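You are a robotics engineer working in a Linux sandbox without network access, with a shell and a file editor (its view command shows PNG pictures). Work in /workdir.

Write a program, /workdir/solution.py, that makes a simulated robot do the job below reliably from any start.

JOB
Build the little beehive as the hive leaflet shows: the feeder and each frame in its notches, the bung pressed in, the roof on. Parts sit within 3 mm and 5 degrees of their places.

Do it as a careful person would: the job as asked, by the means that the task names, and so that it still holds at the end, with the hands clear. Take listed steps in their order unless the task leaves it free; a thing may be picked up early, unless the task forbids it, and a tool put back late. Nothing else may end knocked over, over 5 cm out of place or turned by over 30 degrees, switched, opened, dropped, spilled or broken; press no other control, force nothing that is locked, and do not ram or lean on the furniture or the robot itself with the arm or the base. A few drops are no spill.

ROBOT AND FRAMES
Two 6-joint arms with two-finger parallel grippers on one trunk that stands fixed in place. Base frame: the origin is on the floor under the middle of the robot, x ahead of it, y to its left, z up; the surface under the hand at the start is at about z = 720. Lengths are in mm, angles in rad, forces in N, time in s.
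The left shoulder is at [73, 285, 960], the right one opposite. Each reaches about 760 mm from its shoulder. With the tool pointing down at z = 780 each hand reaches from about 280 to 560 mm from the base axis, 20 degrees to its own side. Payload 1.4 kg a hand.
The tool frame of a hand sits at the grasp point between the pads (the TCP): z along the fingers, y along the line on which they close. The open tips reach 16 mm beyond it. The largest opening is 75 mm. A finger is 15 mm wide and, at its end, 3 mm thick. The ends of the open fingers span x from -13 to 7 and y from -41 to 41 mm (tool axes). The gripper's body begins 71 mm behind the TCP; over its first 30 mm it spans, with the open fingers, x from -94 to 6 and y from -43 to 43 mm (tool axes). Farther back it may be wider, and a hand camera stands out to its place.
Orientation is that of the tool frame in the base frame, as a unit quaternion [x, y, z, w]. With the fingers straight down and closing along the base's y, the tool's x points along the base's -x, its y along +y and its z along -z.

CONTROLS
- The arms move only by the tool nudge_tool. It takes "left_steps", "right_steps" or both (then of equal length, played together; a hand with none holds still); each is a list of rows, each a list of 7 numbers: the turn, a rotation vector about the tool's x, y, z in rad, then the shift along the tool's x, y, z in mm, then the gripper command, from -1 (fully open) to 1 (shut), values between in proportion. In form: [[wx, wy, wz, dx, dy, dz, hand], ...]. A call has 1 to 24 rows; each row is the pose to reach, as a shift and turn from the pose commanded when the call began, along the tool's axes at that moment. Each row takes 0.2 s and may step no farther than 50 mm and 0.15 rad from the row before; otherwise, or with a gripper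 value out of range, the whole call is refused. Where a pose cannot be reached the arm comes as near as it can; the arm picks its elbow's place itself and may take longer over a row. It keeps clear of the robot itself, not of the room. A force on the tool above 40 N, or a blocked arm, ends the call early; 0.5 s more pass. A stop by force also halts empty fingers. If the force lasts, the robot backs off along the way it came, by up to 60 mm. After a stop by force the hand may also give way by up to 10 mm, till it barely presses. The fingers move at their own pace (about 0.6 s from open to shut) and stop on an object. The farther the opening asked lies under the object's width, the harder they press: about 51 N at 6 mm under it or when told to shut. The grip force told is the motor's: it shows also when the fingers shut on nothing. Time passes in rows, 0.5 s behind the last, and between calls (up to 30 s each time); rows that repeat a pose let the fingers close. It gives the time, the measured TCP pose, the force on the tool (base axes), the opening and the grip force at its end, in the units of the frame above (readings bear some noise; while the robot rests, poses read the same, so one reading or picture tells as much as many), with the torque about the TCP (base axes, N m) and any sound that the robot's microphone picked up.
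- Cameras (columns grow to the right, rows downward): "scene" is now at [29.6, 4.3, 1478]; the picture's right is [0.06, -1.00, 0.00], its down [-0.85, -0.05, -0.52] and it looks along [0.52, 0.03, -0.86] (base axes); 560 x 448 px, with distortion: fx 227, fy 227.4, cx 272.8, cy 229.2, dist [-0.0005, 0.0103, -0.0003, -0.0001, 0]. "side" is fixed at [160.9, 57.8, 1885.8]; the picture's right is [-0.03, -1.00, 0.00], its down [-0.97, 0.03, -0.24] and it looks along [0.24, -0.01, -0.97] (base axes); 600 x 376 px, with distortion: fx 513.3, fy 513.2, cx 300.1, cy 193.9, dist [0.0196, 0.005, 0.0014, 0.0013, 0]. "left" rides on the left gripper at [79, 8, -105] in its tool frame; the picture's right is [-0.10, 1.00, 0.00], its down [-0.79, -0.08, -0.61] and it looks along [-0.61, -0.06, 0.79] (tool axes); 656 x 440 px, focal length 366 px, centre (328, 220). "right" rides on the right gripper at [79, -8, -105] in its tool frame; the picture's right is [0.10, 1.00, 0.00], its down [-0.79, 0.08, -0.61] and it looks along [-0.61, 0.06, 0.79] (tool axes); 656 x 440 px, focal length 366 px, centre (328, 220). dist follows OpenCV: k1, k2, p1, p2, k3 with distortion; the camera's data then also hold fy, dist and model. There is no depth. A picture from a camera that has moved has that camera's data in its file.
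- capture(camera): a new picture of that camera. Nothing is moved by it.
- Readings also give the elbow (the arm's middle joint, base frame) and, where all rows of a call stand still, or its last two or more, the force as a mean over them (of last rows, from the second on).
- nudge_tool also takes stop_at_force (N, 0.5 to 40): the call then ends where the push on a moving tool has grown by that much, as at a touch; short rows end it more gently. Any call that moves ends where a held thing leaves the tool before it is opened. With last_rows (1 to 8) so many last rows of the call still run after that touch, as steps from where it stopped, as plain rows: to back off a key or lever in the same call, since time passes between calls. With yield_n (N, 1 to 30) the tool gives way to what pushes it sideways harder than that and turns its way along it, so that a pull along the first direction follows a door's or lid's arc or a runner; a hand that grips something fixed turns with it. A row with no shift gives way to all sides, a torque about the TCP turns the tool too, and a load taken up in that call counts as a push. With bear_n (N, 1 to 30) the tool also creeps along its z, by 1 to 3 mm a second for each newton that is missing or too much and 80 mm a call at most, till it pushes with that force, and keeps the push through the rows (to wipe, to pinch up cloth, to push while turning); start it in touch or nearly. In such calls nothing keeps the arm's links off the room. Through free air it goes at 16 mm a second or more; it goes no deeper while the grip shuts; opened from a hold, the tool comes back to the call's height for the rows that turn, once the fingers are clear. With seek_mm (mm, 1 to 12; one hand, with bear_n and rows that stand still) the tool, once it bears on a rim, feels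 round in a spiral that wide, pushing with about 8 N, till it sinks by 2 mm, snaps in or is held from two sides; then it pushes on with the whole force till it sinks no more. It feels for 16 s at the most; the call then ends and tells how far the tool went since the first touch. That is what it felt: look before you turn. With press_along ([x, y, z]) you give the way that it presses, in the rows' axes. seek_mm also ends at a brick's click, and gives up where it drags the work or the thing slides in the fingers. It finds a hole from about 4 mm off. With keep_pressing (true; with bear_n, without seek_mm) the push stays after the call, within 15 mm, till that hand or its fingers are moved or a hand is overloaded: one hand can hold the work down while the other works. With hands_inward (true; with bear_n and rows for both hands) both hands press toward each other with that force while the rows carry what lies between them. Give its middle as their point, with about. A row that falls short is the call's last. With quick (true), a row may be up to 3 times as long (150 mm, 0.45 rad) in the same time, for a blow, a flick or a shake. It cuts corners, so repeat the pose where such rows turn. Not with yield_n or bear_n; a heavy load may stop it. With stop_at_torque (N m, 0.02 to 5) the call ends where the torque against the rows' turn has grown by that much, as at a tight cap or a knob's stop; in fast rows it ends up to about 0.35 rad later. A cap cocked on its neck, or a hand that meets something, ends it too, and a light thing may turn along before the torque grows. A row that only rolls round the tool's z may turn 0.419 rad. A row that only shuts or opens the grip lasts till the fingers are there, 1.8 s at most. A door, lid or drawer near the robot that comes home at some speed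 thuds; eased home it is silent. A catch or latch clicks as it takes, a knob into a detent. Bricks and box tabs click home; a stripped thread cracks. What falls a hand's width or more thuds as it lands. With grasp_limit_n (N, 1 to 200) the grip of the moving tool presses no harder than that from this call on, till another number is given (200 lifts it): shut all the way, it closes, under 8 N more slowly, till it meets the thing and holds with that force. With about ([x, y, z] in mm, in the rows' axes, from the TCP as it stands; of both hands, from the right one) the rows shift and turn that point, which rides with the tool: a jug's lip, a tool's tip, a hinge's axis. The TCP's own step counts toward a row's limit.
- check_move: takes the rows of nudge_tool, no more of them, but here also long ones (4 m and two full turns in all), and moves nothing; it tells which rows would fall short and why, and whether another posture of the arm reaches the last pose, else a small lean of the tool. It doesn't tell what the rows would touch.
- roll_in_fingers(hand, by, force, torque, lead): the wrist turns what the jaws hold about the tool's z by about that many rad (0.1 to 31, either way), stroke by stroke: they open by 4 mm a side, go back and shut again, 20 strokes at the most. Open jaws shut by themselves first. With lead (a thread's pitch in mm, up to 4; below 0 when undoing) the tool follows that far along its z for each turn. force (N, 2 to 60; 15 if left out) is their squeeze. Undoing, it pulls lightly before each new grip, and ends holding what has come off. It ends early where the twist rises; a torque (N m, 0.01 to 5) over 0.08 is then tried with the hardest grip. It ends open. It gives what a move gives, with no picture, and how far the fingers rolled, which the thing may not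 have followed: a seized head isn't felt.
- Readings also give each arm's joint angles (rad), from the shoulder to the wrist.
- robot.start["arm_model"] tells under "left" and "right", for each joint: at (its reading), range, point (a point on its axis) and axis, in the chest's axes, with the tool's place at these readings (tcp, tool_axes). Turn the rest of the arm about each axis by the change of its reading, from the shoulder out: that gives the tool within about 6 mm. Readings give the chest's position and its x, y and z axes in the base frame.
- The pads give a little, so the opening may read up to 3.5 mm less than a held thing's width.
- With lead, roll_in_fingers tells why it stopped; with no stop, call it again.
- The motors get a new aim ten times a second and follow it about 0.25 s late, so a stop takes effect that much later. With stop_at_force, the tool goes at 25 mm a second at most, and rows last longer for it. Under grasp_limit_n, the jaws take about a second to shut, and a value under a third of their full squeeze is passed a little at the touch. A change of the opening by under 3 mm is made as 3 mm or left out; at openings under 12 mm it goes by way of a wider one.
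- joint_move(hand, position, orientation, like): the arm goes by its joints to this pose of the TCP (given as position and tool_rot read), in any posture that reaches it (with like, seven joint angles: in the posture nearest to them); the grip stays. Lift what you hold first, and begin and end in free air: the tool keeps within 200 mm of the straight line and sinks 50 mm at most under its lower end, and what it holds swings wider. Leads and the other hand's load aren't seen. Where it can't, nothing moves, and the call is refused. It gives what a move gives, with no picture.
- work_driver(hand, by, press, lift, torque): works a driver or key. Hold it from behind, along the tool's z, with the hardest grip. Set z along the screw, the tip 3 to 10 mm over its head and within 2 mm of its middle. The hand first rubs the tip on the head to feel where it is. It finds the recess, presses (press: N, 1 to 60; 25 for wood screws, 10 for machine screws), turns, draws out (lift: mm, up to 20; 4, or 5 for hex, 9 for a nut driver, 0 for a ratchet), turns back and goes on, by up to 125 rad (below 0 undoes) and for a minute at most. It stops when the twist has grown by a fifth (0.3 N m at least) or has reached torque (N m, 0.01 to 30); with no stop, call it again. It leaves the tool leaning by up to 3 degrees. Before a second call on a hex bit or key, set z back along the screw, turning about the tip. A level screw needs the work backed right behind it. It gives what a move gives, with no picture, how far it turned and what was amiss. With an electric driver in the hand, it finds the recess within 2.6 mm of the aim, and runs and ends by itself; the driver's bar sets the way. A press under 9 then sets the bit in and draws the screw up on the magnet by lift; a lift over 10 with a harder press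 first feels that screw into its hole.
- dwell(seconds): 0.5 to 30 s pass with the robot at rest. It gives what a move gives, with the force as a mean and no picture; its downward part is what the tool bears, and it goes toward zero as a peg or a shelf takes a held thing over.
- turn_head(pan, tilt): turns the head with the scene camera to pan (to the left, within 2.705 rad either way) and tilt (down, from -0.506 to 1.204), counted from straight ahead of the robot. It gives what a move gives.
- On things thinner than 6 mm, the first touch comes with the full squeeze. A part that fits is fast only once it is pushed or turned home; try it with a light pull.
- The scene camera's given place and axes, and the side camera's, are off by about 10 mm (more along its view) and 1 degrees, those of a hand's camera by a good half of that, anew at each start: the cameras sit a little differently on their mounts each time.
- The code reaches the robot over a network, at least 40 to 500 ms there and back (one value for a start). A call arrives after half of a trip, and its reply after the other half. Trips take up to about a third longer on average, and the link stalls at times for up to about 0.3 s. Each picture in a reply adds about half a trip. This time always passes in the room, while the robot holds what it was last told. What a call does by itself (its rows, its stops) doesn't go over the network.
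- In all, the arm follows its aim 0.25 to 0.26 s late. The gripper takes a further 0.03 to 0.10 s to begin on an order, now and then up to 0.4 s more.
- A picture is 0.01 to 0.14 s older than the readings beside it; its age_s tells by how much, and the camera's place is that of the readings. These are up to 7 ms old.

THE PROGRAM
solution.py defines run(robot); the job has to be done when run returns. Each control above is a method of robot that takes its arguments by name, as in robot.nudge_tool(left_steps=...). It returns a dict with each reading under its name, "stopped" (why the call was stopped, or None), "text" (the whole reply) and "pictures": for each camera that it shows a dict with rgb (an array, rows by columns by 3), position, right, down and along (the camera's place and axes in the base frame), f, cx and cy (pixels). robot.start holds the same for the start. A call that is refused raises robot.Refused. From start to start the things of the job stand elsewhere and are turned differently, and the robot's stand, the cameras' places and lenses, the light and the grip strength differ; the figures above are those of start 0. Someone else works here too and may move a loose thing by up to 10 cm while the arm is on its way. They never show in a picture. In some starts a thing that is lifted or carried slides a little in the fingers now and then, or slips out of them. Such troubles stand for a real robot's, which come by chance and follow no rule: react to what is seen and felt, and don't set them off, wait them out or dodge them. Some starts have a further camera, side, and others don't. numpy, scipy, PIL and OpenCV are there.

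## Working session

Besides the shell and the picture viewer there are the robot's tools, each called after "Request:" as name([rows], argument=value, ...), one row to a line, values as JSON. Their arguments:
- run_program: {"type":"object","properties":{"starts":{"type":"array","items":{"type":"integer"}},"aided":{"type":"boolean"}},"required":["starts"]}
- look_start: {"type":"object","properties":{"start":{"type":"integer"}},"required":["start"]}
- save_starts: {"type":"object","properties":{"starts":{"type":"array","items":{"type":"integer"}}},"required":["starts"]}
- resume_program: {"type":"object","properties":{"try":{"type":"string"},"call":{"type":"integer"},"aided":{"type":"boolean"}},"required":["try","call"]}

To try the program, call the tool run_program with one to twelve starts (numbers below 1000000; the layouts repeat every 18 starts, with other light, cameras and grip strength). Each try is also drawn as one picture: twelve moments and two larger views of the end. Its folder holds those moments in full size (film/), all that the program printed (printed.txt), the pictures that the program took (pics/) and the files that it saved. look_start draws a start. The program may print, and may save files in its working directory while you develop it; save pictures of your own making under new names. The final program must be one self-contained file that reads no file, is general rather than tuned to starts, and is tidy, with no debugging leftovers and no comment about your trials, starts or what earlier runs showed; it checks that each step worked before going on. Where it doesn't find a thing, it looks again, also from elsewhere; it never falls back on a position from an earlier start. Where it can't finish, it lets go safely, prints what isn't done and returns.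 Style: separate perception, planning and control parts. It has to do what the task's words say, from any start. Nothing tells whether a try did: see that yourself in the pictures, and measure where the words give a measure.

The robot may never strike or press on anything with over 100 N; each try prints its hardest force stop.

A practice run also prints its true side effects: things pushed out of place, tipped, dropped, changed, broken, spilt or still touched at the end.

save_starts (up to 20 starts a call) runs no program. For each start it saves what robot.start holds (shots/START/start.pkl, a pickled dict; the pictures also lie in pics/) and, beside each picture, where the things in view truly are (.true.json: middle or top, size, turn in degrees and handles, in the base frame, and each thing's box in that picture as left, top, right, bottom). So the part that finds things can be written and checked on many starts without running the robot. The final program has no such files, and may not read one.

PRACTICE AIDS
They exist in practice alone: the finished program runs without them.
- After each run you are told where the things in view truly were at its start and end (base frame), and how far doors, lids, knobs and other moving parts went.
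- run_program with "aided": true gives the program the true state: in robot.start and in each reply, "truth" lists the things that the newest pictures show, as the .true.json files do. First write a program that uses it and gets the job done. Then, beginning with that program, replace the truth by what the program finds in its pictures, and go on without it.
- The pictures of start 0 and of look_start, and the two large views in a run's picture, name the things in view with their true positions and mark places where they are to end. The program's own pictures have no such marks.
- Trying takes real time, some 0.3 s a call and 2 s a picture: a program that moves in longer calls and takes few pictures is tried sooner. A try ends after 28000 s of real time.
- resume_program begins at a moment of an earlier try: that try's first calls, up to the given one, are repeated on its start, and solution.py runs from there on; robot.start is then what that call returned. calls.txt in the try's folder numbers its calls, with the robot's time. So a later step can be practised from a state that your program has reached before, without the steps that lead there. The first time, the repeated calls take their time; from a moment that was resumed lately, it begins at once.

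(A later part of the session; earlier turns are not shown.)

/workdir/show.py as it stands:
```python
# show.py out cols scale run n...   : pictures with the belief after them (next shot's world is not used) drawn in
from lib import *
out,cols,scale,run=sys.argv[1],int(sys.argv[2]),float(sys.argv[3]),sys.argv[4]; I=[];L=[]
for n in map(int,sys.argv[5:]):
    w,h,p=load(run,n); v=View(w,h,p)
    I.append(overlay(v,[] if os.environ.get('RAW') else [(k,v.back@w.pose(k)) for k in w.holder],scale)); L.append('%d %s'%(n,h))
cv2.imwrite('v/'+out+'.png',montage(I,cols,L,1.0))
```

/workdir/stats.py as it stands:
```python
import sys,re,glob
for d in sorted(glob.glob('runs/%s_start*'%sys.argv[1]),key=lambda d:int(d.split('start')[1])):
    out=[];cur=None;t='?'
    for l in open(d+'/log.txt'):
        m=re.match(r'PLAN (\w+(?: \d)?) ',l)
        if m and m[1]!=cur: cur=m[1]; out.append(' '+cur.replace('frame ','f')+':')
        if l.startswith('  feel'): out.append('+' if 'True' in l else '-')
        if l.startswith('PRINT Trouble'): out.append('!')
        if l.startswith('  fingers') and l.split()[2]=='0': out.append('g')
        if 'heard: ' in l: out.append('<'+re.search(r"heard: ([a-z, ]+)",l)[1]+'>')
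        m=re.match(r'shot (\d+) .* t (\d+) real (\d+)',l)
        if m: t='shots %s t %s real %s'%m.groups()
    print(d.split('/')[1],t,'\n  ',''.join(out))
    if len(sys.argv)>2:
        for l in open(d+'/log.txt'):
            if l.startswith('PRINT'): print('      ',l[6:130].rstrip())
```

Request:
run_program(starts=[169,171,174,175,176,177])

```text
start 169: the program ran to its end; ended at 827 s after 450 calls; force stops 0; side effects: none; picture: runs/038_start169/film.png
truly, at the start (base frame, mm): hive box middle [337.0, 337.0, 782.0], turned -89.0 degrees; entrance slide middle [302.0, -547.0, 725.0], turned 146.0 degrees; comb frame middle [358.0, -190.0, 776.0], turned -90.0 degrees; comb frame middle [358.0, -224.0, 776.0], turned -90.0 degrees; comb frame middle [358.0, -258.0, 776.0], turned -90.0 degrees; comb frame middle [358.0, -292.0, 776.0], turned -90.0 degrees; comb frame middle [358.0, -326.0, 776.0], turned -90.0 degrees; syrup feeder middle [496.0, -513.0, 760.0], turned 120.0 degrees; crown board middle [520.0, -290.0, 743.0], turned -90.0 degrees; hive roof middle [559.0, 428.0, 760.0], turned 123.0 degrees; cork bung middle [262.0, -397.0, 731.0], turned 51.0 degrees; frame board middle [440.0, -320.0, 767.0], turned -90.0 degrees; hive floor middle [445.0, 0.0, 739.0], turned -90.0 degrees; bottled plums jar middle [263.0, -720.0, 1003.0], turned -176.0 degrees; bottled plums jar middle [386.0, -720.0, 1003.0], turned 168.0 degrees
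truly, at the end (base frame, mm): hive box middle [463.0, 3.0, 802.0], turned -89.0 degrees; entrance slide middle [387.0, 2.0, 788.0], turned -89.0 degrees; comb frame middle [467.0, 89.0, 812.0], turned 90.0 degrees; comb frame middle [468.0, 55.0, 812.0], turned -89.0 degrees; comb frame middle [467.0, 21.0, 812.0], turned -89.0 degrees; comb frame middle [468.0, -13.0, 812.0], turned -89.0 degrees; comb frame middle [468.0, -47.0, 812.0], turned -89.0 degrees; syrup feeder middle [468.0, -81.0, 812.0], turned 91.0 degrees; crown board middle [466.0, 4.0, 868.0], turned -90.0 degrees; hive roof middle [465.0, 5.0, 878.0], turned 91.0 degrees; cork bung middle [466.0, -78.0, 868.0], turned -54.0 degrees; bottled plums jar middle [263.0, -720.0, 1003.0], turned -176.0 degrees; bottled ratatouille jar middle [22.0, -721.0, 1003.0], turned -166.0 degrees; bottled plums jar middle [386.0, -720.0, 1003.0], turned 168.0 degrees
The hive is built.

start 171: the program ran to its end; ended at 972 s after 462 calls; force stops 0; side effects: none; picture: runs/038_start171/film.png
truly, at the start (base frame, mm): hive box middle [359.0, 386.0, 782.0], turned -90.0 degrees; entrance slide middle [292.0, -436.0, 728.0], turned -84.0 degrees; comb frame middle [378.0, -136.0, 776.0], turned -92.0 degrees; comb frame middle [376.0, -170.0, 776.0], turned -92.0 degrees; comb frame middle [375.0, -204.0, 776.0], turned -92.0 degrees; comb frame middle [374.0, -238.0, 776.0], turned -92.0 degrees; comb frame middle [373.0, -272.0, 776.0], turned -92.0 degrees; syrup feeder middle [416.0, -481.0, 760.0], turned -110.0 degrees; crown board middle [536.0, -241.0, 743.0], turned -92.0 degrees; hive roof middle [594.0, 437.0, 763.0], turned -40.0 degrees; cork bung middle [260.0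, -277.0, 731.0], turned 112.0 degrees; frame board middle [455.0, -268.0, 767.0], turned -92.0 degrees; hive floor middle [445.0, 50.0, 739.0], turned -90.0 degrees; bottled plums jar middle [386.0, -670.0, 1003.0], turned 168.0 degrees; bottled plums jar middle [263.0, -670.0, 1003.0], turned -176.0 degrees
truly, at the end (base frame, mm): hive box middle [462.0, 50.0, 802.0], turned -90.0 degrees; entrance slide middle [386.0, 51.0, 788.0], turned -90.0 degrees; comb frame middle [467.0, 135.0, 812.0], turned -89.0 degrees; comb frame middle [467.0, 101.0, 812.0], turned -90.0 degrees; comb frame middle [467.0, 67.0, 812.0], turned -90.0 degrees; comb frame middle [466.0, 32.0, 812.0], turned -90.0 degrees; comb frame middle [466.0, -2.0, 812.0], turned -90.0 degrees; syrup feeder middle [467.0, -36.0, 812.0], turned -90.0 degrees; crown board middle [467.0, 51.0, 868.0], turned -90.0 degrees; hive roof middle [466.0, 51.0, 878.0], turned -90.0 degrees; cork bung middle [467.0, -31.0, 868.0], turned 135.0 degrees; bottled plums jar middle [263.0, -670.0, 1003.0], turned -176.0 degrees; bottled plums jar middle [386.0, -670.0, 1003.0], turned 168.0 degrees; bottled ratatouille jar middle [22.0, -671.0, 1003.0], turned -166.0 degrees
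The hive is built.

start 174: the program ran to its end; ended at 1427 s after 668 calls; force stops 0; side effects: none; picture: runs/038_start174/film.png
truly, at the start (base frame, mm): hive box middle [260.0, 382.0, 782.0], turned 88.0 degrees; entrance slide middle [470.0, -136.0, 735.0], turned -73.0 degrees; comb frame middle [308.0, -140.0, 776.0], turned -90.0 degrees; comb frame middle [308.0, -174.0, 776.0], turned -90.0 degrees; comb frame middle [308.0, -208.0, 776.0], turned -90.0 degrees; comb frame middle [308.0, -242.0, 776.0], turned -90.0 degrees; comb frame middle [308.0, -276.0, 776.0], turned -90.0 degrees; syrup feeder middle [308.0, -310.0, 776.0], turned -90.0 degrees; crown board middle [498.0, -340.0, 743.0], turned -63.0 degrees; hive roof middle [524.0, 394.0, 763.0], turned 170.0 degrees; cork bung middle [210.0, -401.0, 731.0], turned 104.0 degrees; frame board middle [390.0, -270.0, 767.0], turned -90.0 degrees; hive floor middle [395.0, 50.0, 739.0], turned -90.0 degrees; bottled plums jar middle [336.0, -670.0, 1003.0], turned 168.0 degrees; bottled plums jar middle [213.0, -670.0, 1003.0], turned -176.0 degrees; bottled pears jar middle [331.0, -676.0, 683.0], turned -160.0 degrees
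truly, at the end (base frame, mm): hive box middle [412.0, 49.0, 802.0], turned -90.0 degrees; entrance slide middle [336.0, 50.0, 788.0], turned -90.0 degrees; comb frame middle [417.0, 135.0, 812.0], turned -90.0 degrees; comb frame middle [417.0, 101.0, 812.0], turned 90.0 degrees; comb frame middle [417.0, 67.0, 812.0], turned 90.0 degrees; comb frame middle [417.0, 32.0, 812.0], turned -90.0 degrees; comb frame middle [417.0, -2.0, 812.0], turned -90.0 degrees; syrup feeder middle [417.0, -36.0, 812.0], turned -90.0 degrees; crown board middle [418.0, 49.0, 868.0], turned -90.0 degrees; hive roof middle [417.0, 50.0, 878.0], turned 90.0 degrees; cork bung middle [418.0, -33.0, 868.0], turned -135.0 degrees; bottled plums jar middle [213.0, -670.0, 1003.0], turned -176.0 degrees; bottled plums jar middle [336.0, -670.0, 1003.0], turned 168.0 degrees
Trouble: the box did not go into its place.
Trouble: the box is held the wrong way round.
Trouble: the left arm was stopped in row 3 (left hand): the held thing left the tool; the commanded pose is now the measured one.
Trouble: the left arm was stopped in row 4 (left hand): the held thing left the tool; the commanded pose is now the measured one.
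The hive is built.

start 175: the program ran to its end; ended at 1261 s after 488 calls; force stops 0; side effects: none; picture: runs/038_start175/film.png
truly, at the start (base frame, mm): hive box middle [263.0, 393.0, 782.0], turned -95.0 degrees; entrance slide middle [380.0, -504.0, 725.0], turned 167.0 degrees; comb frame middle [311.0, -133.0, 776.0], turned -89.0 degrees; comb frame middle [312.0, -167.0, 776.0], turned -89.0 degrees; comb frame middle [313.0, -201.0, 776.0], turned -89.0 degrees; comb frame middle [313.0, -235.0, 776.0], turned -89.0 degrees; comb frame middle [314.0, -269.0, 776.0], turned -89.0 degrees; syrup feeder middle [201.0, -277.0, 760.0], turned -165.0 degrees; crown board middle [527.0, -281.0, 743.0], turned 177.0 degrees; hive roof middle [505.0, 443.0, 761.0], turned -91.0 degrees; cork bung middle [438.0, -397.0, 741.0], turned 119.0 degrees; frame board middle [396.0, -261.0, 767.0], turned -89.0 degrees; hive floor middle [395.0, 50.0, 739.0], turned -90.0 degrees; bottled plums jar middle [336.0, -670.0, 1003.0], turned 168.0 degrees; bottled plums jar middle [213.0, -670.0, 1003.0], turned -176.0 degrees; bottled pears jar middle [331.0, -676.0, 683.0], turned -160.0 degrees
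truly, at the end (base frame, mm): hive box middle [412.0, 49.0, 802.0], turned -90.0 degrees; entrance slide middle [336.0, 49.0, 788.0], turned -90.0 degrees; comb frame middle [417.0, 135.0, 812.0], turned -90.0 degrees; comb frame middle [417.0, 101.0, 812.0], turned 90.0 degrees; comb frame middle [416.0, 66.0, 812.0], turned -90.0 degrees; comb frame middle [417.0, 32.0, 812.0], turned -90.0 degrees; comb frame middle [417.0, -2.0, 812.0], turned -90.0 degrees; syrup feeder middle [417.0, -36.0, 812.0], turned -90.0 degrees; crown board middle [415.0, 50.0, 868.0], turned -90.0 degrees; hive roof middle [415.0, 51.0, 878.0], turned 90.0 degrees; cork bung middle [416.0, -32.0, 868.0], turned -174.0 degrees; bottled plums jar middle [336.0, -670.0, 1003.0], turned 168.0 degrees; bottled plums jar middle [213.0, -670.0, 1003.0], turned -176.0 degrees
Trouble: the right arm was stopped in row 6 (right hand): the held thing left the tool; the commanded pose is now the measured one.
The hive is built.

start 176: the program ran to its end; ended at 893 s after 439 calls; force stops 0; side effects: none; picture: runs/038_start176/film.png
truly, at the start (base frame, mm): hive box middle [391.0, 333.0, 782.0], turned -97.0 degrees; entrance slide middle [515.0, -541.0, 725.0], turned -95.0 degrees; comb frame middle [408.0, -190.0, 776.0], turned -90.0 degrees; comb frame middle [408.0, -224.0, 776.0], turned -90.0 degrees; comb frame middle [408.0, -258.0, 776.0], turned -90.0 degrees; comb frame middle [408.0, -292.0, 776.0], turned -90.0 degrees; comb frame middle [408.0, -326.0, 776.0], turned -90.0 degrees; syrup feeder middle [399.0, -542.0, 760.0], turned -172.0 degrees; crown board middle [585.0, -350.0, 743.0], turned 90.0 degrees; hive roof middle [641.0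, 375.0, 763.0], turned -26.0 degrees; cork bung middle [307.0, -246.0, 731.0], turned 152.0 degrees; frame board middle [490.0, -320.0, 767.0], turned -90.0 degrees; hive floor middle [495.0, 0.0, 739.0], turned -90.0 degrees; hive box board middle [487.0, 322.0, 725.0], turned -97.0 degrees
truly, at the end (base frame, mm): hive box middle [512.0, 1.0, 802.0], turned -90.0 degrees; entrance slide middle [436.0, 1.0, 788.0], turned -90.0 degrees; comb frame middle [517.0, 86.0, 812.0], turned -90.0 degrees; comb frame middle [515.0, 51.0, 812.0], turned -90.0 degrees; comb frame middle [517.0, 18.0, 812.0], turned -90.0 degrees; comb frame middle [517.0, -16.0, 812.0], turned -90.0 degrees; comb frame middle [517.0, -50.0, 812.0], turned -90.0 degrees; syrup feeder middle [516.0, -84.0, 812.0], turned -90.0 degrees; crown board middle [517.0, 0.0, 868.0], turned -90.0 degrees; hive roof middle [516.0, 1.0, 878.0], turned -90.0 degrees; cork bung middle [517.0, -82.0, 868.0], turned 162.0 degrees; bottled ratatouille jar middle [72.0, -721.0, 1003.0], turned -166.0 degrees; bottled plums jar middle [313.0, -720.0, 1003.0], turned -176.0 degrees; bottled plums jar middle [436.0, -720.0, 1003.0], turned 168.0 degrees
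The hive is built.

start 177: the program ran to its end; ended at 1102 s after 504 calls; force stops 0; side effects: none; picture: runs/038_start177/film.png
truly, at the start (base frame, mm): hive box middle [326.0, 328.0, 782.0], turned -89.0 degrees; entrance slide middle [279.0, -357.0, 728.0], turned -74.0 degrees; comb frame middle [344.0, -210.0, 776.0], turned -81.0 degrees; comb frame middle [349.0, -244.0, 776.0], turned -81.0 degrees; comb frame middle [355.0, -277.0, 776.0], turned -81.0 degrees; comb frame middle [360.0, -311.0, 776.0], turned -81.0 degrees; comb frame middle [366.0, -344.0, 776.0], turned -81.0 degrees; syrup feeder middle [370.0, -572.0, 732.0], turned 126.0 degrees; crown board middle [547.0, -315.0, 743.0], turned 92.0 degrees; hive roof middle [533.0, 395.0, 762.0], turned -95.0 degrees; cork bung middle [382.0, -414.0, 741.0], turned -105.0 degrees; frame board middle [446.0, -325.0, 767.0], turned -81.0 degrees; hive floor middle [445.0, 0.0, 739.0], turned -90.0 degrees; bottled plums jar middle [386.0, -720.0, 1003.0], turned 168.0 degrees; bottled plums jar middle [263.0, -720.0, 1003.0], turned -176.0 degrees; hive box board middle [423.0, 330.0, 725.0], turned -89.0 degrees
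truly, at the end (base frame, mm): hive box middle [461.0, 0.0, 802.0], turned -90.0 degrees; entrance slide middle [386.0, 0.0, 788.0], turned -90.0 degrees; comb frame middle [467.0, 86.0, 812.0], turned 91.0 degrees; comb frame middle [466.0, 51.0, 812.0], turned -90.0 degrees; comb frame middle [467.0, 17.0, 812.0], turned -90.0 degrees; comb frame middle [467.0, -17.0, 812.0], turned -90.0 degrees; comb frame middle [467.0, -51.0, 812.0], turned -90.0 degrees; syrup feeder middle [466.0, -85.0, 812.0], turned -90.0 degrees; crown board middle [467.0, 0.0, 868.0], turned -90.0 degrees; hive roof middle [465.0, 2.0, 878.0], turned 90.0 degrees; cork bung middle [467.0, -82.0, 868.0], turned 128.0 degrees
The hive is built.
```

```bash
cd /workdir; python stats.py 038; awk '/^PLAN slide/{exit} {print}' runs/038_start174/log.txt | cut -c1-170 | grep -v "line_up" | head -190
```

```text
038_start169 shots 138 t 818 real 3617 
    box:g+ slide:gg+ feeder:g+ f1:gg+ f2:g+ f3:g+ f4:g+ f5:g+ crown:g+g+ bung:g+g<snap> roof:g+
038_start171 shots 145 t 962 real 4236 
    box:g+ slide:ggg+ feeder:g+ f1:g+ f2:g+ f3:g+ f4:g+ f5:g+ crown:g+++ bung:g+g<snap> roof:g+
038_start174 shots 196 t 1417 real 6342 
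    box:g----+--+!g!gg+ slide:ggg+ feeder:g+ f1:g+ f2:gg-+ f3:gg+ f4:g+ f5:g+ crown:g+++ bung:g+g<snap> roof:g!gg!gg+
038_start175 shots 147 t 1248 real 5183 
    box:g+ slide:ggg+ feeder:gg+ f1:g+ f2:gg+ f3:g!gg+ f4:g+ f5:g+ crown:g+ bung:g+g<snap> roof:g+
038_start176 shots 128 t 881 real 3794 
    box:g+ slide:gg+ feeder:g+ f1:g+ f2:g+ f3:g+ f4:g+ f5:g+ crown:gg+ bung:g+g<snap> roof:g+
038_start177 shots 145 t 1093 real 4728 
    box:g+ slide:ggg+ feeder:gg+ f1:gg+ f2:g+ f3:g+ f4:g+ f5:g+ crown:gg+ bung:g+g<snap> roof:g+
  go left [ 304.7  301.  1234.1] call 1
  go right [ 305.9 -299.8 1233.1] call 2
  go left [342.8 112.6 965.4] call 3
shot 1 left call 4 t 8 real 30 cpu 3 mem 121
  search floor 0.87:307(405,27,709|-1/0) 0.87:306(395,37,738|-1/0) 0.75:225(432,36,739|178/0)
   spot floor False
  go left [ 353.4   92.5 1018.5] call 5
shot 2 left call 6 t 26 real 117 cpu 17 mem 293
  search floor 0.88:297(393,33,709|0/0) 0.88:296(385,40,738|-1/0) 0.88:295(379,40,753|-1/0)
   spot floor True
  go left [263.7 128.  941.3] call 7
shot 3 left call 8 t 41 real 175 cpu 28 mem 294
   see floor True 0.86 n698 [ 4.7 -8.4  6.2 -1.1 -0.9 -0.7]
  go left [304.  374.  961.2] call 9
shot 4 left call 10 t 44 real 185 cpu 29 mem 294
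  go left [ 346.5  397.5 1033.4] call 11
shot 5 left call 12 t 46 real 191 cpu 29 mem 294
  go left [ 304.4  300.2 1237.7] call 13
  go right [249.1 -42.6 962.3] call 14
shot 6 right call 15 t 52 real 211 cpu 29 mem 294
  search floor 0.87:301(408,60,694|0/0) 0.86:299(392,48,724|0/0) 0.77:222(427,48,724|-179/0)
   spot floor True
  go right [ 184.7 -246.4  972.9] call 16
shot 7 right call 17 t 64 real 266 cpu 40 mem 294
   see floor True 0.85 n510 [ 0.1 -2.5 -2.1 -0.2  0.2 -0.1]
  search stock 0.91:670(306,-253,773|0/0) 0.83:567(309,-194,773|-179/0) 0.84:566(309,-159,773|-179/0)
   spot stock True
  go right [ 298.4 -288.2  959.4] call 18
shot 8 right call 19 t 85 real 363 cpu 58 mem 369
   see stock True 0.83 n947 [-3.8  0.6  0.7  0.1  0.4 -0. ]
  go right [ 175.6 -417.6  959. ] call 20
shot 9 right call 21 t 90 real 374 cpu 59 mem 369
   see stock True 0.85 n702 [ 0.8 -0.1  1.  -0.2 -0.1 -0.1]
  go right [ 265.7 -150.1  924.4] call 22
shot 10 right call 23 t 94 real 388 cpu 61 mem 369
   see stock True 0.83 n1017 [ 0.8  1.3 -0.6  0.1  0.1  0.3]
  search stock 0.92:1924(305,-252,773|0/0) 0.85:1628(308,-159,772|-179/0) 0.85:1624(308,-159,773|-179/0)
  search crown 0.82:309(498,-336,741|27/0) 0.80:272(499,-336,741|-152/0) 0.71:179(553,-440,740|27/0)
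  search feeder 0.82:161(307,-308,775|0/0) 0.34:-14(482,-545,769|144/1) 0.32:-16(502,-558,774|144/2)
  search slide 0.93:85(468,-132,735|16/70) 0.91:72(467,-132,736|-161/109) 0.81:61(473,-127,728|-56/84)
  search bung 0.66:18(211,-399,731|7/3) 0.54:11(240,-363,735|14/2) 0.51:6(366,-552,741|0/3)
  search box 0.91:483(249,385,780|177/0) 0.91:483(241,390,782|-2/1) 0.91:483(241,386,781|-2/0)
  search roof 0.84:206(515,398,758|79/0) 0.46:7(500,330,762|78/1) 0.41:-15(281,326,753|164/0)
  go right [ 423.6 -107.1  820.6] call 24
shot 11 right call 25 t 126 real 671 cpu 136 mem 430
   see floor True 0.78/0.79 n254 [ 0.9 -0.3  0.1 -0.1  0.  -0.1]
  search slide 0.98:188(468,-132,735|16/71) 0.95:153(467,-133,736|-161/109) 0.95:152(467,-133,735|-162/109)
  go right [ 233.8 -403.6  794.7] call 27
shot 12 right call 28 t 149 real 753 cpu 154 mem 514
   see rack True 0.71/0.72 n323 [ 1.9  0.5 -1.6 -0.8 -0.2 -0.4]
  search bung 0.77:66(211,-399,730|15/2) 0.53:19(239,-362,738|14/3) 0.51:6(366,-552,741|0/3)
  go right [ 297. -298. 1238.] call 29
  go left [186.6 371.  965.1] call 30
shot 13 left call 31 t 159 real 786 cpu 159 mem 514
   see floor True 0.83 n443 [-3.8  6.  -8.3  1.2  0.2 -0. ]
  search box 0.89:828(243,383,782|-2/0) 0.90:818(251,384,781|177/0) 0.89:817(251,385,782|177/0)
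  go left [169.1 432.9 947.7] call 32
shot 14 left call 33 t 175 real 837 cpu 172 mem 514
  search box 0.86:1112(243,385,782|-2/0) 0.88:1093(251,385,782|177/0) 0.88:1091(251,387,782|177/0)
  go left [211.1 304.  951.7] call 34
shot 15 left call 35 t 196 real 899 cpu 189 mem 522
   see roof True 0.70/0.70 n264 [-0.1 -6.  -0.1 -0.7  0.5  0.5]
  search box 0.87:1452(244,385,782|-2/0) 0.88:1426(251,384,782|177/0) 0.88:1424(252,384,782|177/0)
  misfit box [370.9 -19.    2.6] sd [2.9 2.9 2.7 0.8 0.8 0.8] [-160.3  334.6   10. ]
PLAN box ['l w13 t11 a0 @[60.  0. 69.]']
  go left [307.6 395.7 859.2] call 37
shot 16 left call 38 t 223 real 985 cpu 209 mem 579
   see floor True 0.80 n229 [-3.4  1.2  2.4 -0.2 -0.2  0. ]
   see box True 0.81 n530 [ 0.9 -3.   0.1 -0.2  0.1  0.3]
  fingers left 0 13.8 58.4 [-0.8, 0.0, 0.9]
shot 17 left call 45 t 232 real 1012 cpu 210 mem 579
   see box True 0.55/0.56/0.51 n313 [-0.3 -0.5 -2.3  0.7  0.5  0.1]
PLAN box ['l w13 t12 a0 @[59. -1. 71.]']
  go left [467.1  55.3 861.5] call 47
  go right [320.5 -87.2 923. ] call 48
shot 18 left call 49 t 245 real 1070 cpu 213 mem 579
   see floor False 0.50/0.55 n224 [ -5.6  -7.2 -22.2   0.7   1.1  -0.4]
   see box True 0.58/0.58/0.60 n313 [ 0.3 -0.4 -1.1 -0.8 -0.2 -0.1]
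shot 19 right call 50 t 245 real 1086 cpu 216 mem 579
   see floor True 0.69/0.69 n614 [-1.1  1.1 -0.1 -0.   0.1  0.1]
   see box True 0.57/0.70/0.70/0.70 n631 [  1.3   0.6 -21.4  -0.   -0.5   0.2]
  go right [235.  -46.2 882.2] call 53
shot 20 right call 54 t 257 real 1135 cpu 220 mem 579
   see floor True 0.81 n497 [-0.9 -0.1 -0.5 -0.1  0.1  0.1]
   see box True 0.61/0.62/0.62/0.62 n490 [ 0.9 -0.1 -0.5 -0.3 -0.1 -0. ]
  go right [318.9 -85.7 920.9] call 55
shot 21 left call 56 t 262 real 1159 cpu 222 mem 579
   see floor True 0.72/0.62 n88 [-2.8  2.4 -4.7  0.4  0.6 -0.2]
   see box True 0.78 n417 [-0.8 -2.3 -4.4  0.2  0.4 -0.2]
shot 22 right call 57 t 262 real 1166 cpu 223 mem 579
   see floor True 0.73/0.73 n511 [ 0.7 -0.5  0.3  0.  -0.  -0. ]
   see box True 0.71/0.71/0.71/0.71 n629 [ 0.4  1.3  0.9  0.1 -0.1  0. ]
  feel False [2.4 6.9] [5.8, -5.0, 5.2] call 60
  go right [265.5  30.  944.5] call 63
shot 23 right call 64 t 279 real 1245 cpu 227 mem 579
   see floor True 0.79 n430 [-1.1 -0.7 -0.5 -0.2  0.1  0.1]
   see box True 0.71/0.70/0.71/0.70 n587 [ 0.1 -0.7 -1.2  0.   0.4 -0.1]
  go right [320.3 -87.3 921.1] call 66
shot 24 left call 67 t 290 real 1300 cpu 229 mem 579
   see floor True 0.70/0.72 n111 [ 0.5 -0.   0.   0.  -0.  -0. ]
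   see box True 0.78/0.78/0.78 n416 [-0.2  0.1  0.1  0.1 -0.2  0. ]
shot 25 right call 68 t 290 real 1314 cpu 232 mem 579
   see floor True 0.72/0.73 n488 [-0.6  0.7  0.5  0.1  0.   0. ]
   see box True 0.71/0.71/0.71/0.71 n633 [-0.2  0.6  0.6 -0.  -0.2  0.1]
  feel False [1.8 6.8] [4.2, -2.9, 5.6] call 72
  go right [ 355.2 -139.9  883.5] call 74
shot 26 right call 75 t 303 real 1367 cpu 235 mem 579
   see floor True 0.78 n366 [-0.9  1.4  0.5  0.2  0.2 -0.1]
   see box True 0.71/0.71/0.71/0.71 n489 [-0.7  0.8 -0.5  0.2 -0.   0.1]
  go right [318.7 -87.4 919.1] call 76
shot 27 left call 77 t 307 real 1389 cpu 238 mem 579
   see floor True 0.61/0.66 n26 [-6.2  0.4 -1.6  0.2  0.6 -0.4]
   see box True 0.78/0.78/0.78 n416 [ 0.4 -1.   0.1 -0.   0.  -0. ]
shot 28 right call 78 t 307 real 1400 cpu 240 mem 579
   see floor True 0.75/0.75 n509 [-0.7  1.   0.3  0.1  0.   0.2]
   see box True 0.70/0.70/0.70/0.70 n630 [ 0.3 -0.1 -0.2 -0.1 -0.2 -0.1]
  feel False [1.1 6.5] [1.1, -1.2, 2.4] call 82
  go right [ 291.  -102.2 1016.7] call 84
shot 29 right call 85 t 319 real 1447 cpu 243 mem 579
   see floor True 0.70/0.69 n495 [ 0.8  1.3  0.4  0.1 -0.1  0. ]
   see box True 0.74/0.74/0.74/0.74 n625 [ 0.  -0.2 -0.5  0.1 -0.2 -0.1]
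  go right [321.4 -84.1 922.8] call 86
shot 30 left call 87 t 323 real 1467 cpu 246 mem 579
   see floor True 0.56/0.66 n77 [ 0.2 -4.1  7.6 -0.7 -0.4 -0.5]
   see box True 0.77/0.77/0.77 n416 [-0.1  0.3  0.8  0.1  0.2  0.2]
shot 31 right call 88 t 323 real 1478 cpu 248 mem 579
   see floor True 0.74/0.74 n520 [ 0.1 -1.4 -0.3 -0.1  0.  -0.1]
   see box True 0.71/0.71/0.71/0.71 n653 [ 0.2 -0.7  0.7  0.  -0.1 -0.2]
  feel False [2.4 6.7] [2.6, -0.3, 1.8] call 94
  go right [233.2 -50.9 879.5] call 96
shot 32 right call 97 t 340 real 1541 cpu 252 mem 579
   see floor True 0.81 n487 [-1.2  0.1 -0.4 -0.   0.1  0.1]
   see box True 0.61/0.61/0.61/0.61 n520 [-0.2 -0.5  0.  -0.  -0.  -0. ]
  go right [319.4 -85.1 920. ] call 98
shot 33 left call 99 t 345 real 1567 cpu 255 mem 579
   see floor True 0.73/0.75 n110 [ 0.7 -0.1  0.  -0.  -0.   0. ]
   see box True 0.78/0.78/0.78 n417 [-0.2  0.8 -0.6  0.1  0.1  0.1]
shot 34 right call 100 t 345 real 1580 cpu 257 mem 579
   see floor True 0.75/0.74 n489 [ 0.4 -0.8 -0.  -0.   0.  -0.2]
   see box True 0.71/0.71/0.71/0.71 n636 [ 0.1 -0.4  0.1  0.  -0.1 -0.2]
  feel True [2.8 6.4] [4.1, -3.3, 6.0] call 103
  bear -0.15 [469.9  58.  857.7] [-1.8, 2.3, 4.5] call 104
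shot 35 left call 105 t 355 real 1616 cpu 260 mem 579
   see floor True 0.57/0.60 n26 [-4.4 -0.4  0.2 -0.1  0.7  0.1]
   see box True 0.79 n418 [-0.1  0.4  0.1  0.   0.1  0.1]
shot 36 right call 106 t 355 real 1624 cpu 261 mem 579
   see floor True 0.74/0.74 n523 [ 0.1  0.1  0.1  0.   0.  -0. ]
   see box True 0.70/0.70/0.70/0.70 n648 [-2.7  1.1  0.8 -0.1  0.4  0.1]
  misfit box [1.1 7.5 0.8] sd [0.4 0.6 0.6 0.2 0.2 0.2] [ 1.5  0.9 36.3]
  go right [ 460.8 -157.3  844.7] call 109
shot 37 right call 110 t 365 real 1668 cpu 265 mem 579
   see floor True 0.75/0.75 n318 [-1.   1.8  0.3  0.1  0.   0.1]
   see box True 0.80 n293 [ 1.2  2.1  0.4  0.1 -0.3  0. ]
  go right [319.1 -85.3 919.9] call 112
shot 38 left call 113 t 369 real 1690 cpu 267 mem 579
   see floor True 0.68/0.67 n56 [-0.1  0.   0.  -0.   0.   0. ]
   see box True 0.79 n418 [-0.2 -1.2 -0.4  0.3  0.1 -0. ]
shot 39 right call 114 t 369 real 1697 cpu 268 mem 579
   see floor True 0.73/0.73 n513 [-0.2  0.3  0.4  0.   0.   0. ]
   see box True 0.70/0.70/0.70/0.70 n635 [ 0.4  0.9  0.5 -0.  -0.1  0.1]
  feel False [2.4 7.5] [7.0, -4.6, 2.9] call 119
  go right [266.5  29.6 941.9] call 122
shot 40 right call 123 t 389 real 1787 cpu 273 mem 579
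   see floor True 0.80 n431 [-1.1  0.1 -0.4 -0.1  0.1  0.1]
   see box True 0.70/0.70/0.70/0.70 n567 [ 0.6 -1.3 -1.  -0.1  0.1 -0.1]
  go right [319.4 -85.4 918.7] call 125
shot 41 left call 126 t 399 real 1836 cpu 275 mem 579
   see floor True 0.65/0.67 n114 [ 0.3 -0.1  0.  -0.  -0.   0.1]
   see box True 0.80 n418 [-0.4  0.7  0.2  0.2 -0.   0. ]
shot 42 right call 127 t 399 real 1843 cpu 276 mem 579
   see floor True 0.74/0.74 n481 [-0.4  0.9  0.5  0.1 -0.   0.1]
   see box True 0.71/0.71/0.70/0.71 n634 [ 0.1  0.5 -0.2 -0.1 -0.2  0. ]
  feel False [0.9 7.3] [4.2, -2.9, 3.8] call 131
  go right [ 299.3 -118.1  889.6] call 133
shot 43 right call 134 t 413 real 1903 cpu 281 mem 579
   see floor True 0.83 n295 [-0.3 -0.5 -0.2 -0.   0.1 -0.2]
   see box True 0.64/0.64/0.64/0.64 n519 [-0.5 -0.8  0.2  0.  -0.1  0. ]
  go right [318.9 -85.  918.1] call 135
shot 44 left call 136 t 418 real 1928 cpu 284 mem 579
   see floor True 0.61/0.67 n109 [-6.5  2.4 -2.   0.3  0.9  1.1]
   see box True 0.79 n418 [-0.2  0.2  0.   0.   0.2  0. ]
shot 45 right call 137 t 418 real 1936 cpu 285 mem 579
   see floor True 0.73/0.74 n519 [-1.   1.   0.1  0.   0.   0.2]
   see box True 0.70/0.69/0.69/0.69 n621 [-0.5 -0.6 -0.2 -0.1 -0.1 -0.1]
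  feel True [3.2 6.2] [-3.8, 1.5, 0.9] call 141
  bear -0.15 [471.8  57.  857.3] [-3.9, 2.9, 4.8] call 142
shot 46 left call 143 t 428 real 1981 cpu 288 mem 579
   see floor True 0.62/0.69 n45 [ 1.  -1.8  1.  -0.1 -0.3 -1.6]
   see box True 0.79 n418 [0.  0.3 0.2 0.1 0.1 0.1]
shot 47 right call 144 t 428 real 1988 cpu 289 mem 579
```

View /workdir/runs/038_start174/film.png

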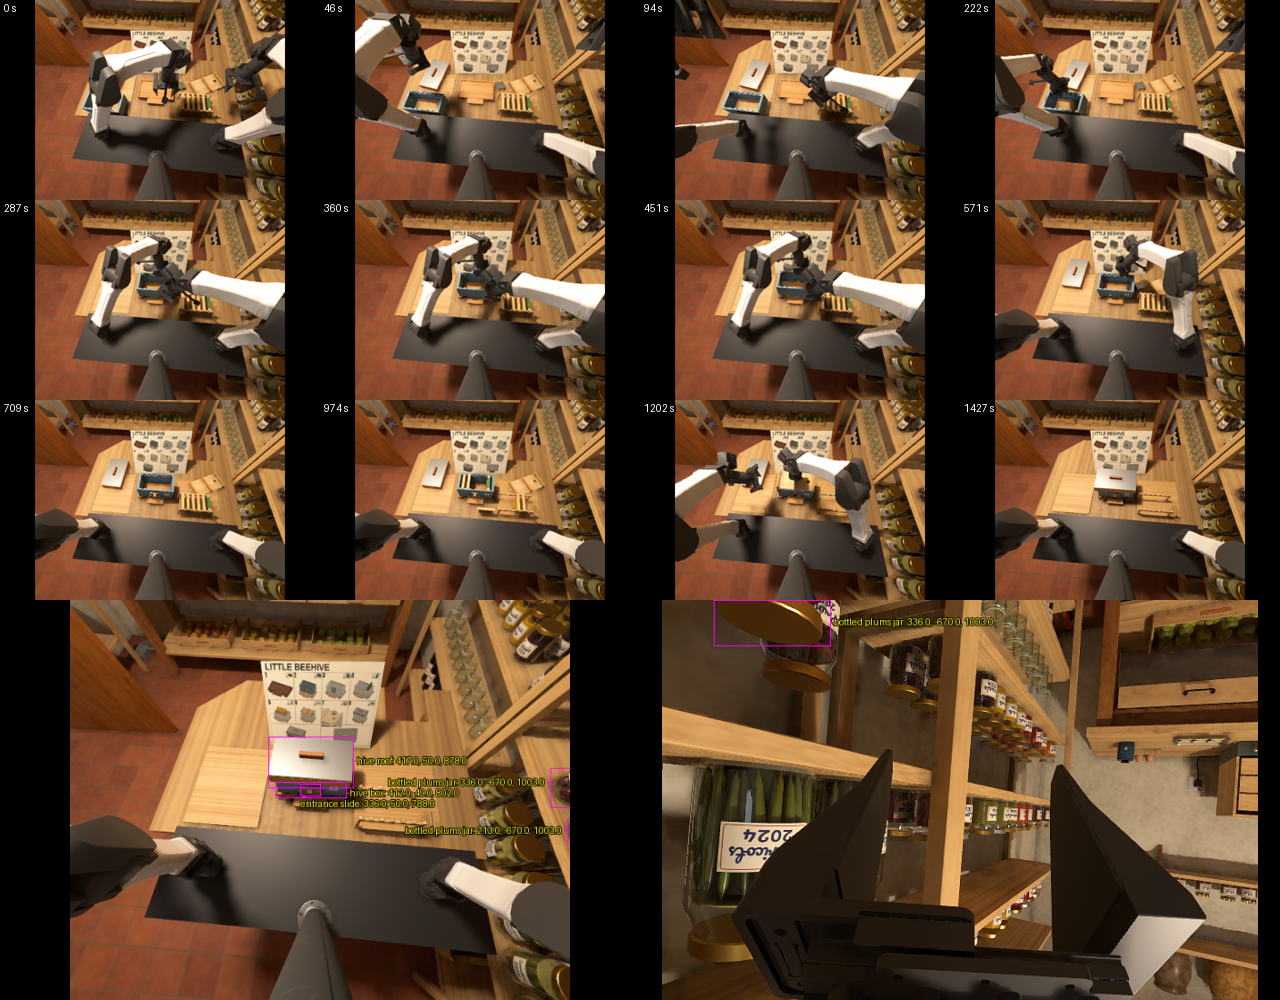

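```bash
cd /workdir; export OMP_NUM_THREADS=1 OPENBLAS_NUM_THREADS=1; cat lib.py; sed -n '/^class View/,$p' src/f_search.py
```

```text
import sys,pickle,glob,os,time,json
for f in sorted(glob.glob('/workdir/src/*.py')): exec(compile(open(f).read(),f,'exec'))
from tools_m import montage
from truth import truth
np.set_printoptions(precision=2,suppress=True,linewidth=170)
DEG=np.array([1,1,1,57.3,57.3,57.3])
NAME={'hive floor':'floor','hive box':'box','entrance slide':'slide','syrup feeder':'feeder','comb frame':'frame','crown board':'crown','cork bung':'bung','hive roof':'roof','frame board':'rack'}
def tilt_of(T): return np.degrees(np.arccos(np.clip(T[2, 2], -1, 1)))
def overlay(view,items,scale=1.0):
    im=cv2.resize(view.picture.rgb[...,::-1],None,fx=scale,fy=scale,interpolation=cv2.INTER_CUBIC)
    for n,T,*c in items:
        for u in (Outline(view.picture,part_of(n).body,T,view.screens(n),spacing=3).pixels+.5)*scale-.5: cv2.circle(im,tuple((u*16).astype(int)),14,c[0] if c else (255,0,255),-1,cv2.LINE_AA,4)
    return np.ascontiguousarray(im[::-1,::-1])
def load(run,n):
    d=pickle.load(open(glob.glob('/workdir/runs/%s'%run)[0]+'/s%03d.pkl'%n,'rb'))
    w=World.__new__(World); w.cramped=False; w.__dict__.update(d['world']); w.__dict__.setdefault('surveyed_site',w.pose('floor') if d['world'].get('surveyed') else None); dd=dict(d['data']); dd['rgb']=cv2.imdecode(dd['rgb'],1)
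    p=Picture(dd); p.lens=w.value[d['hand'],'lens'].copy(); return w,d['hand'],p
class View:
    """A picture with its camera's pose and the arms that stood in its way; some parts may be left out of account."""

    def __init__(self, world, hand, picture, without=()):
        self.world, self.hand, self.picture, self.without = world, hand, picture, without
        self.camera, J = world.camera(hand)
        if "floor" in world.holder and "floor" not in without:
            J = seen_from(world.frame("floor"), (self.camera, J))[1]
        self.back, self.doubt = inverse(self.camera), J @ world.P @ J.T + spread(1.0, 0.15)
        self.arms = [(body, self.back @ T, 2.0) for body, T in arm_bodies(world, hand)[:1]]
        self.arms += [(body, self.back @ T, 6.0 if k or not world.held(OTHER[hand]) else 1.5)
                      for k, (body, T) in enumerate(arm_bodies(world, OTHER[hand]))]
        self.eye = self.camera[:3, 3]
        self.colour = functools.lru_cache(maxsize=None)(functools.partial(colour_map, picture))

    def screens(self, name):
        """All that may hide a part: bodies, their poses in the camera, and how far to keep from their outlines."""
        return self.arms + [(part_of(other).body, self.back @ self.world.pose(other), 0.3)
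                            for other in self.world.holder if other not in (name, *self.without)]

    def shows(self, points, name=None):
        """Which points in the room are in the picture and not hidden."""
        seen = apply(self.back, points)
        framed = (seen[:, 2] > 20) & self.picture.inside(self.picture.project(seen), 15)
        return unscreened(seen, framed, self.screens(name))

    def colours(self, name, T):
        """How well each of a part's coloured faces that are in sight shows its colour."""
        part = part_of(name)
        points = np.reshape([point for point, _ in part.patches], (-1, 3))
        seen = apply(T, points)
        pixels = self.picture.project(seen)
        shown = unscreened(seen, (seen[:, 2] > 20) & self.picture.inside(pixels), self.screens(name))
        shown &= ~part.body.hides(points, inverse(T)[:3, 3])
        rows, columns = self.picture.index(pixels)
        return [self.colour(part.patches[k][1])[rows[k], columns[k]] for k in np.flatnonzero(shown)]

    def evidence(self, name):
        """Per direction and pixel, how much nearer an edge of no known thing is than usual; and where arms are."""
        maps = map(np.float32, self.picture.maps)
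        near = (m[..., 2] * np.exp(-(m[..., 0] ** 2 + m[..., 1] ** 2) / 12.0) for m in maps)
        evidence = np.array([n - 0.6 * cv2.blur(n, (25, 25)) for n in near])
        covered = np.zeros(evidence.shape[1:], np.uint8)
        for body, S, _ in self.screens(name):
            if body.spacing:
                outline = Outline(self.picture, body, S, spacing=0.1)
                for (u, v), (a, b), number in zip(outline.pixels, outline.normals, direction_bins(outline.normals)):
                    cv2.line(evidence[number], (int(u + 3 * b), int(v - 3 * a)), (int(u - 3 * b), int(v + 3 * a)), 0, 5)
            else:
                for corners in (apply(S, solid.corners) for solid in body.solids):
                    if (corners[:, 2] > 5).any():
                        hull = cv2.convexHull(np.clip(self.picture.project(corners), -3000, 3000).astype(np.int32))
                        cv2.fillConvexPoly(covered, hull, 1)
        return evidence, cv2.dilate(covered, np.ones((7, 7), np.uint8)) > 0


def top_features(part, rest):
    """Edge points (with their directions) and colour patches that show from above when the part lies so."""
    body = part.body
    eyes = [apply(inverse(rest), np.array([400.0 * a, 400.0 * b, 1000])) for a in BOTH for b in BOTH]
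    votes = sum(np.bincount(body.visible(eye), minlength=len(body.points)) for eye in eyes)
    index = np.flatnonzero(votes >= 3)
    index = index[np.argsort((index * 0.618034) % 1)[:110]]
    patches = [(apply(rest, point), material) for point, material in part.patches
               if not any(body.hides(point[None], eye)[0] for eye in eyes)]
    return apply(rest, body.points[index]), body.along[index] @ rest[:3, :3].T, patches


def kept(method):
    """Keeps a method's results in its object."""
    def wrapper(self, *arguments):
        if (method, arguments) not in self.kept:
            self.kept[method, arguments] = method(self, *arguments)
        return self.kept[method, arguments]

    return wrapper


class Sweep:
    """Tries a part at every turn and every place between two corners, in several views at once."""

    def __init__(self, views, name, low, high):
        self.views, self.part = views, part_of(name)
        self.evidence = [view.evidence(name) for view in views]
        self.border = int(self.part.body.radius / CELL) + 2
        self.xs, self.ys = (np.arange(low[k] - self.border * CELL, high[k] + self.border * CELL, CELL) for k in (0, 1))
        self.ground = np.dstack([*np.meshgrid(self.xs, self.ys, indexing="ij"), np.zeros((len(self.xs), len(self.ys)))])
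        self.kept = {}

    @kept
    def level(self, z):
        """For each view: rays to the places at a height, their pixels, and which of them show."""
        out = []
        for view, (_, covered) in zip(self.views, self.evidence):
            seen = apply(view.back, self.ground + z * UP).astype(np.float32)
            pixels = view.picture.project(seen)
            index = tuple(map(np.int16, view.picture.index(pixels)))
            shown = (seen[..., 2] > 20) & view.picture.inside(pixels) & ~covered[index]
            out.append((seen[..., :2] / np.maximum(seen[..., 2:], 1), index, shown))
        return out

    def pooled(self, z, values):
        shown = [shown for _, _, shown in self.level(z)]
        return ((sum(v * s for v, s in zip(values, shown)) + 0.05) / (sum(shown) + 0.5)).astype(np.float32)

    @kept
    def edges(self, z, heading, slope):
        values = []
        for view, (evidence, _), (ray, index, _) in zip(self.views, self.evidence, self.level(z)):
            way = view.back[:3, :3] @ (turn("z", heading) @ turn("y", -slope))[:3, 0]
            values.append(evidence[(direction_bins((way[:2] - ray * way[2])[..., ::-1] * [-1, 1]), *index)])
        return self.pooled(z, values)

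    @kept
    def colours(self, z, material):
        return self.pooled(z, [view.colour(material)[index] for view, (_, index, _) in zip(self.views, self.level(z))])

    def window(self, layer, point):
        i, j = (self.border + np.round(point[:2] / CELL)).astype(int)
        return layer[i:i + len(self.xs) - 2 * self.border, j:j + len(self.ys) - 2 * self.border]

    def best(self, rest, count):
        """The best poses of the part, lying so, each with its score."""
        rest = pose(-apply(rest, self.part.body.middle) * [1, 1, 0]) @ rest
        points, along, patches = top_features(self.part, rest)
        turns = len(self.part.alike) if rest[2, 2] ** 2 > 0.99 else 1
        yaws = np.arange(0, 360 / turns, min(15, 1.3 * np.degrees(1 / self.border)))
        scores = []
        for R in (turn("z", yaw)[:3, :3] for yaw in yaws):
            score = 0
            for point, way in zip(points @ R.T, along @ R.T):
                angles = np.degrees([np.arctan2(way[1], way[0]), np.arcsin(np.clip(way[2], -1, 1))])
                heading, slope = np.round(angles / 15)
                slope *= -1 if heading % 24 >= 12 else 1
                score += self.window(self.edges(5 * round(point[2] / 5), 15 * (heading % 12), 15 * slope), point)
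            score /= len(points)
            for point, material in patches:
                score += 0.3 / len(patches) * self.window(self.colours(10 * round(point[2] / 10), material), R @ point)
            scores.append(score)
        best, which = np.max(scores, 0), np.argmax(scores, 0)
        peaks = np.argwhere(best >= cv2.dilate(best, np.ones((7, 7), np.uint8)))
        xs, ys = self.xs[self.border:], self.ys[self.border:]
        return [(best[i, j], shift(xs[i], ys[j]) @ turn("z", yaws[which[i, j]]) @ rest)
                for i, j in peaks[np.argsort(-best[tuple(peaks.T)])[:count]]]


def lying_doubt(part, T, mm=3.0, degrees=2.5):
    """Covariance of a part that was found lying at about T: it may stand on a board or lean on its edge."""
    level = inverse(T) @ pose(apply(T, part.body.middle))
    return doubt_about(level, (mm, mm, min(5.0, 2.5 * part.wobble)), (part.wobble, part.wobble, degrees))


class Sighting:
    """A guess of a part's pose, fitted to one view after the other and rated by them all."""

    def __init__(self, name, T, covariance):
        self.name, self.T, self.covariance = name, T, covariance
        self.hits, self.count, self.colours, self.match = 0.0, 0, [], None

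    def add(self, view):
        A = adjoint(inverse(self.T) @ view.camera)
        slip = A @ view.doubt @ A.T
        T = view.back @ self.T
        if not self.count:
            slip = self._less_lateral(slip, T)
        body, screens = part_of(self.name).body, view.screens(self.name)
        self.match = match = fit_body(view.picture, body, T, self.covariance + slip, screens)
        if match.count:
            told = match.information[:6, :6]
            gain = self.covariance @ np.linalg.inv(np.eye(6) + told @ (self.covariance + slip))
            if match.score > 0.45:
                self.T = self.T @ from_twist(gain @ (match.pull[:6] + told @ to_twist(inverse(T) @ match.T)))
                self.covariance = self.covariance - 0.85 * gain @ told @ self.covariance
            outline = Outline(view.picture, body, match.T, screens, spacing=0.1)
            share = np.minimum(outline.lengths / 4, 1)
            self.hits += share @ view.picture.edge_offsets(outline.pixels, outline.normals, 0.9)[2]
            self.count += share.sum()
            self.colours += view.colours(self.name, match.T)
        return self

    def _less_lateral(self, slip, T):
        """A guess made from a picture lies about right across that picture, wherever its camera truly was."""
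        middle = part_of(self.name).body.middle
        ray = unit(middle - inverse(T)[:3, 3])
        H = np.vstack([skew(ray) @ np.c_[np.eye(3), -skew(middle)] / 3.0, np.r_[0, 0, 0, self.T[2, :3]] / 0.03])
        return slip - slip @ H.T @ np.linalg.solve(H @ slip @ H.T + np.eye(4), H @ slip)

    @property
    def rating(self):
        """How well the part fits, from 0 to about 1."""
        edges, colours = (self.hits + 0.3 * 25) / (self.count + 25), (sum(self.colours) + 1.2) / (len(self.colours) + 2)
        return edges + 0.25 * colours - 0.15

    @property
    def weight(self):
        """How much speaks for the guess, all told."""
        return (self.rating - 0.45) * (self.count + 25)

    def differs(self, other):
        part = part_of(self.name)
        apart = np.linalg.norm(apply(self.T, part.body.middle) - apply(other.T, part.body.middle))
        return apart > 20 or min(gap(self.T, other.T @ T)[1] for T in part.alike) > 30


def is_taken(world, name, T):
    """Whether another known thing fills the room that this one would take at T."""
    body = part_of(name).body
    return (distances(apply(T, body.box_middles), scenery(world, [name]), 1.0) < -2).mean() > 0.4


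def is_mirage(views, name, T):
    """Whether a part at T would lie beyond the table, or be seen on the leaflet, whose drawings look like the parts."""
    world, body = views[0].world, part_of(name).body
    if "floor" not in world.holder:
        return False
    back = inverse(world.site())
    core = apply(back @ T, body.middle + (body.corners - body.middle) * min(1, 50 / body.radius))
    return (BEYOND_THE_TABLE.distance(core, 1.0) < 0).mean() > 0.7 or any(
        LEAFLET_ZONE.hides(core, apply(back, view.eye)).mean() > 0.2 for view in views)


def search(views, name, rests, low, high, guesses=(), fits=6):
    """Sightings of a part that suit the views and do not sink below its rests, the best first."""
    part, sweep = part_of(name), Sweep(views, name, low, high)
    found = sorted((entry for rest in rests for entry in sweep.best(rest, 2 * fits)), key=lambda entry: -entry[0])
    possible = (T for _, T in found if not is_taken(views[0].world, name, T) and not is_mirage(views, name, T))
    guesses = [*guesses, *itertools.islice(possible, fits)]

    def sight(T):
        sighting = Sighting(name, T, lying_doubt(part, T))
        for view in sorted(views, key=lambda v: -len(Outline(v.picture, part.body, v.back @ T, v.arms))):
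            sighting.add(view)
        return sighting

    sightings = sorted(map(sight, guesses), key=lambda sighting: -sighting.weight)
    for _ in range(2):
        twins = [sight(best.T @ T) for best in sightings[:1] for T in part.lookalikes]
        sightings = sorted(sightings + twins, key=lambda sighting: -sighting.weight)
        if not twins or sightings[0] not in twins:
            break
    lowest = min(TABLE, *[apply(rest, part.body.corners)[:, 2].min() for rest in rests])
    return [s for s in sightings
            if apply(s.T, part.body.corners)[:, 2].min() > lowest - 9 and not is_mirage(views, name, s.T)]
```

```bash
cd /workdir; export OMP_NUM_THREADS=1 OPENBLAS_NUM_THREADS=1; python show.py out 3 1.0 038_start174 4 5 13 14 15 16 17 19 20
```

```text
(no output)
```

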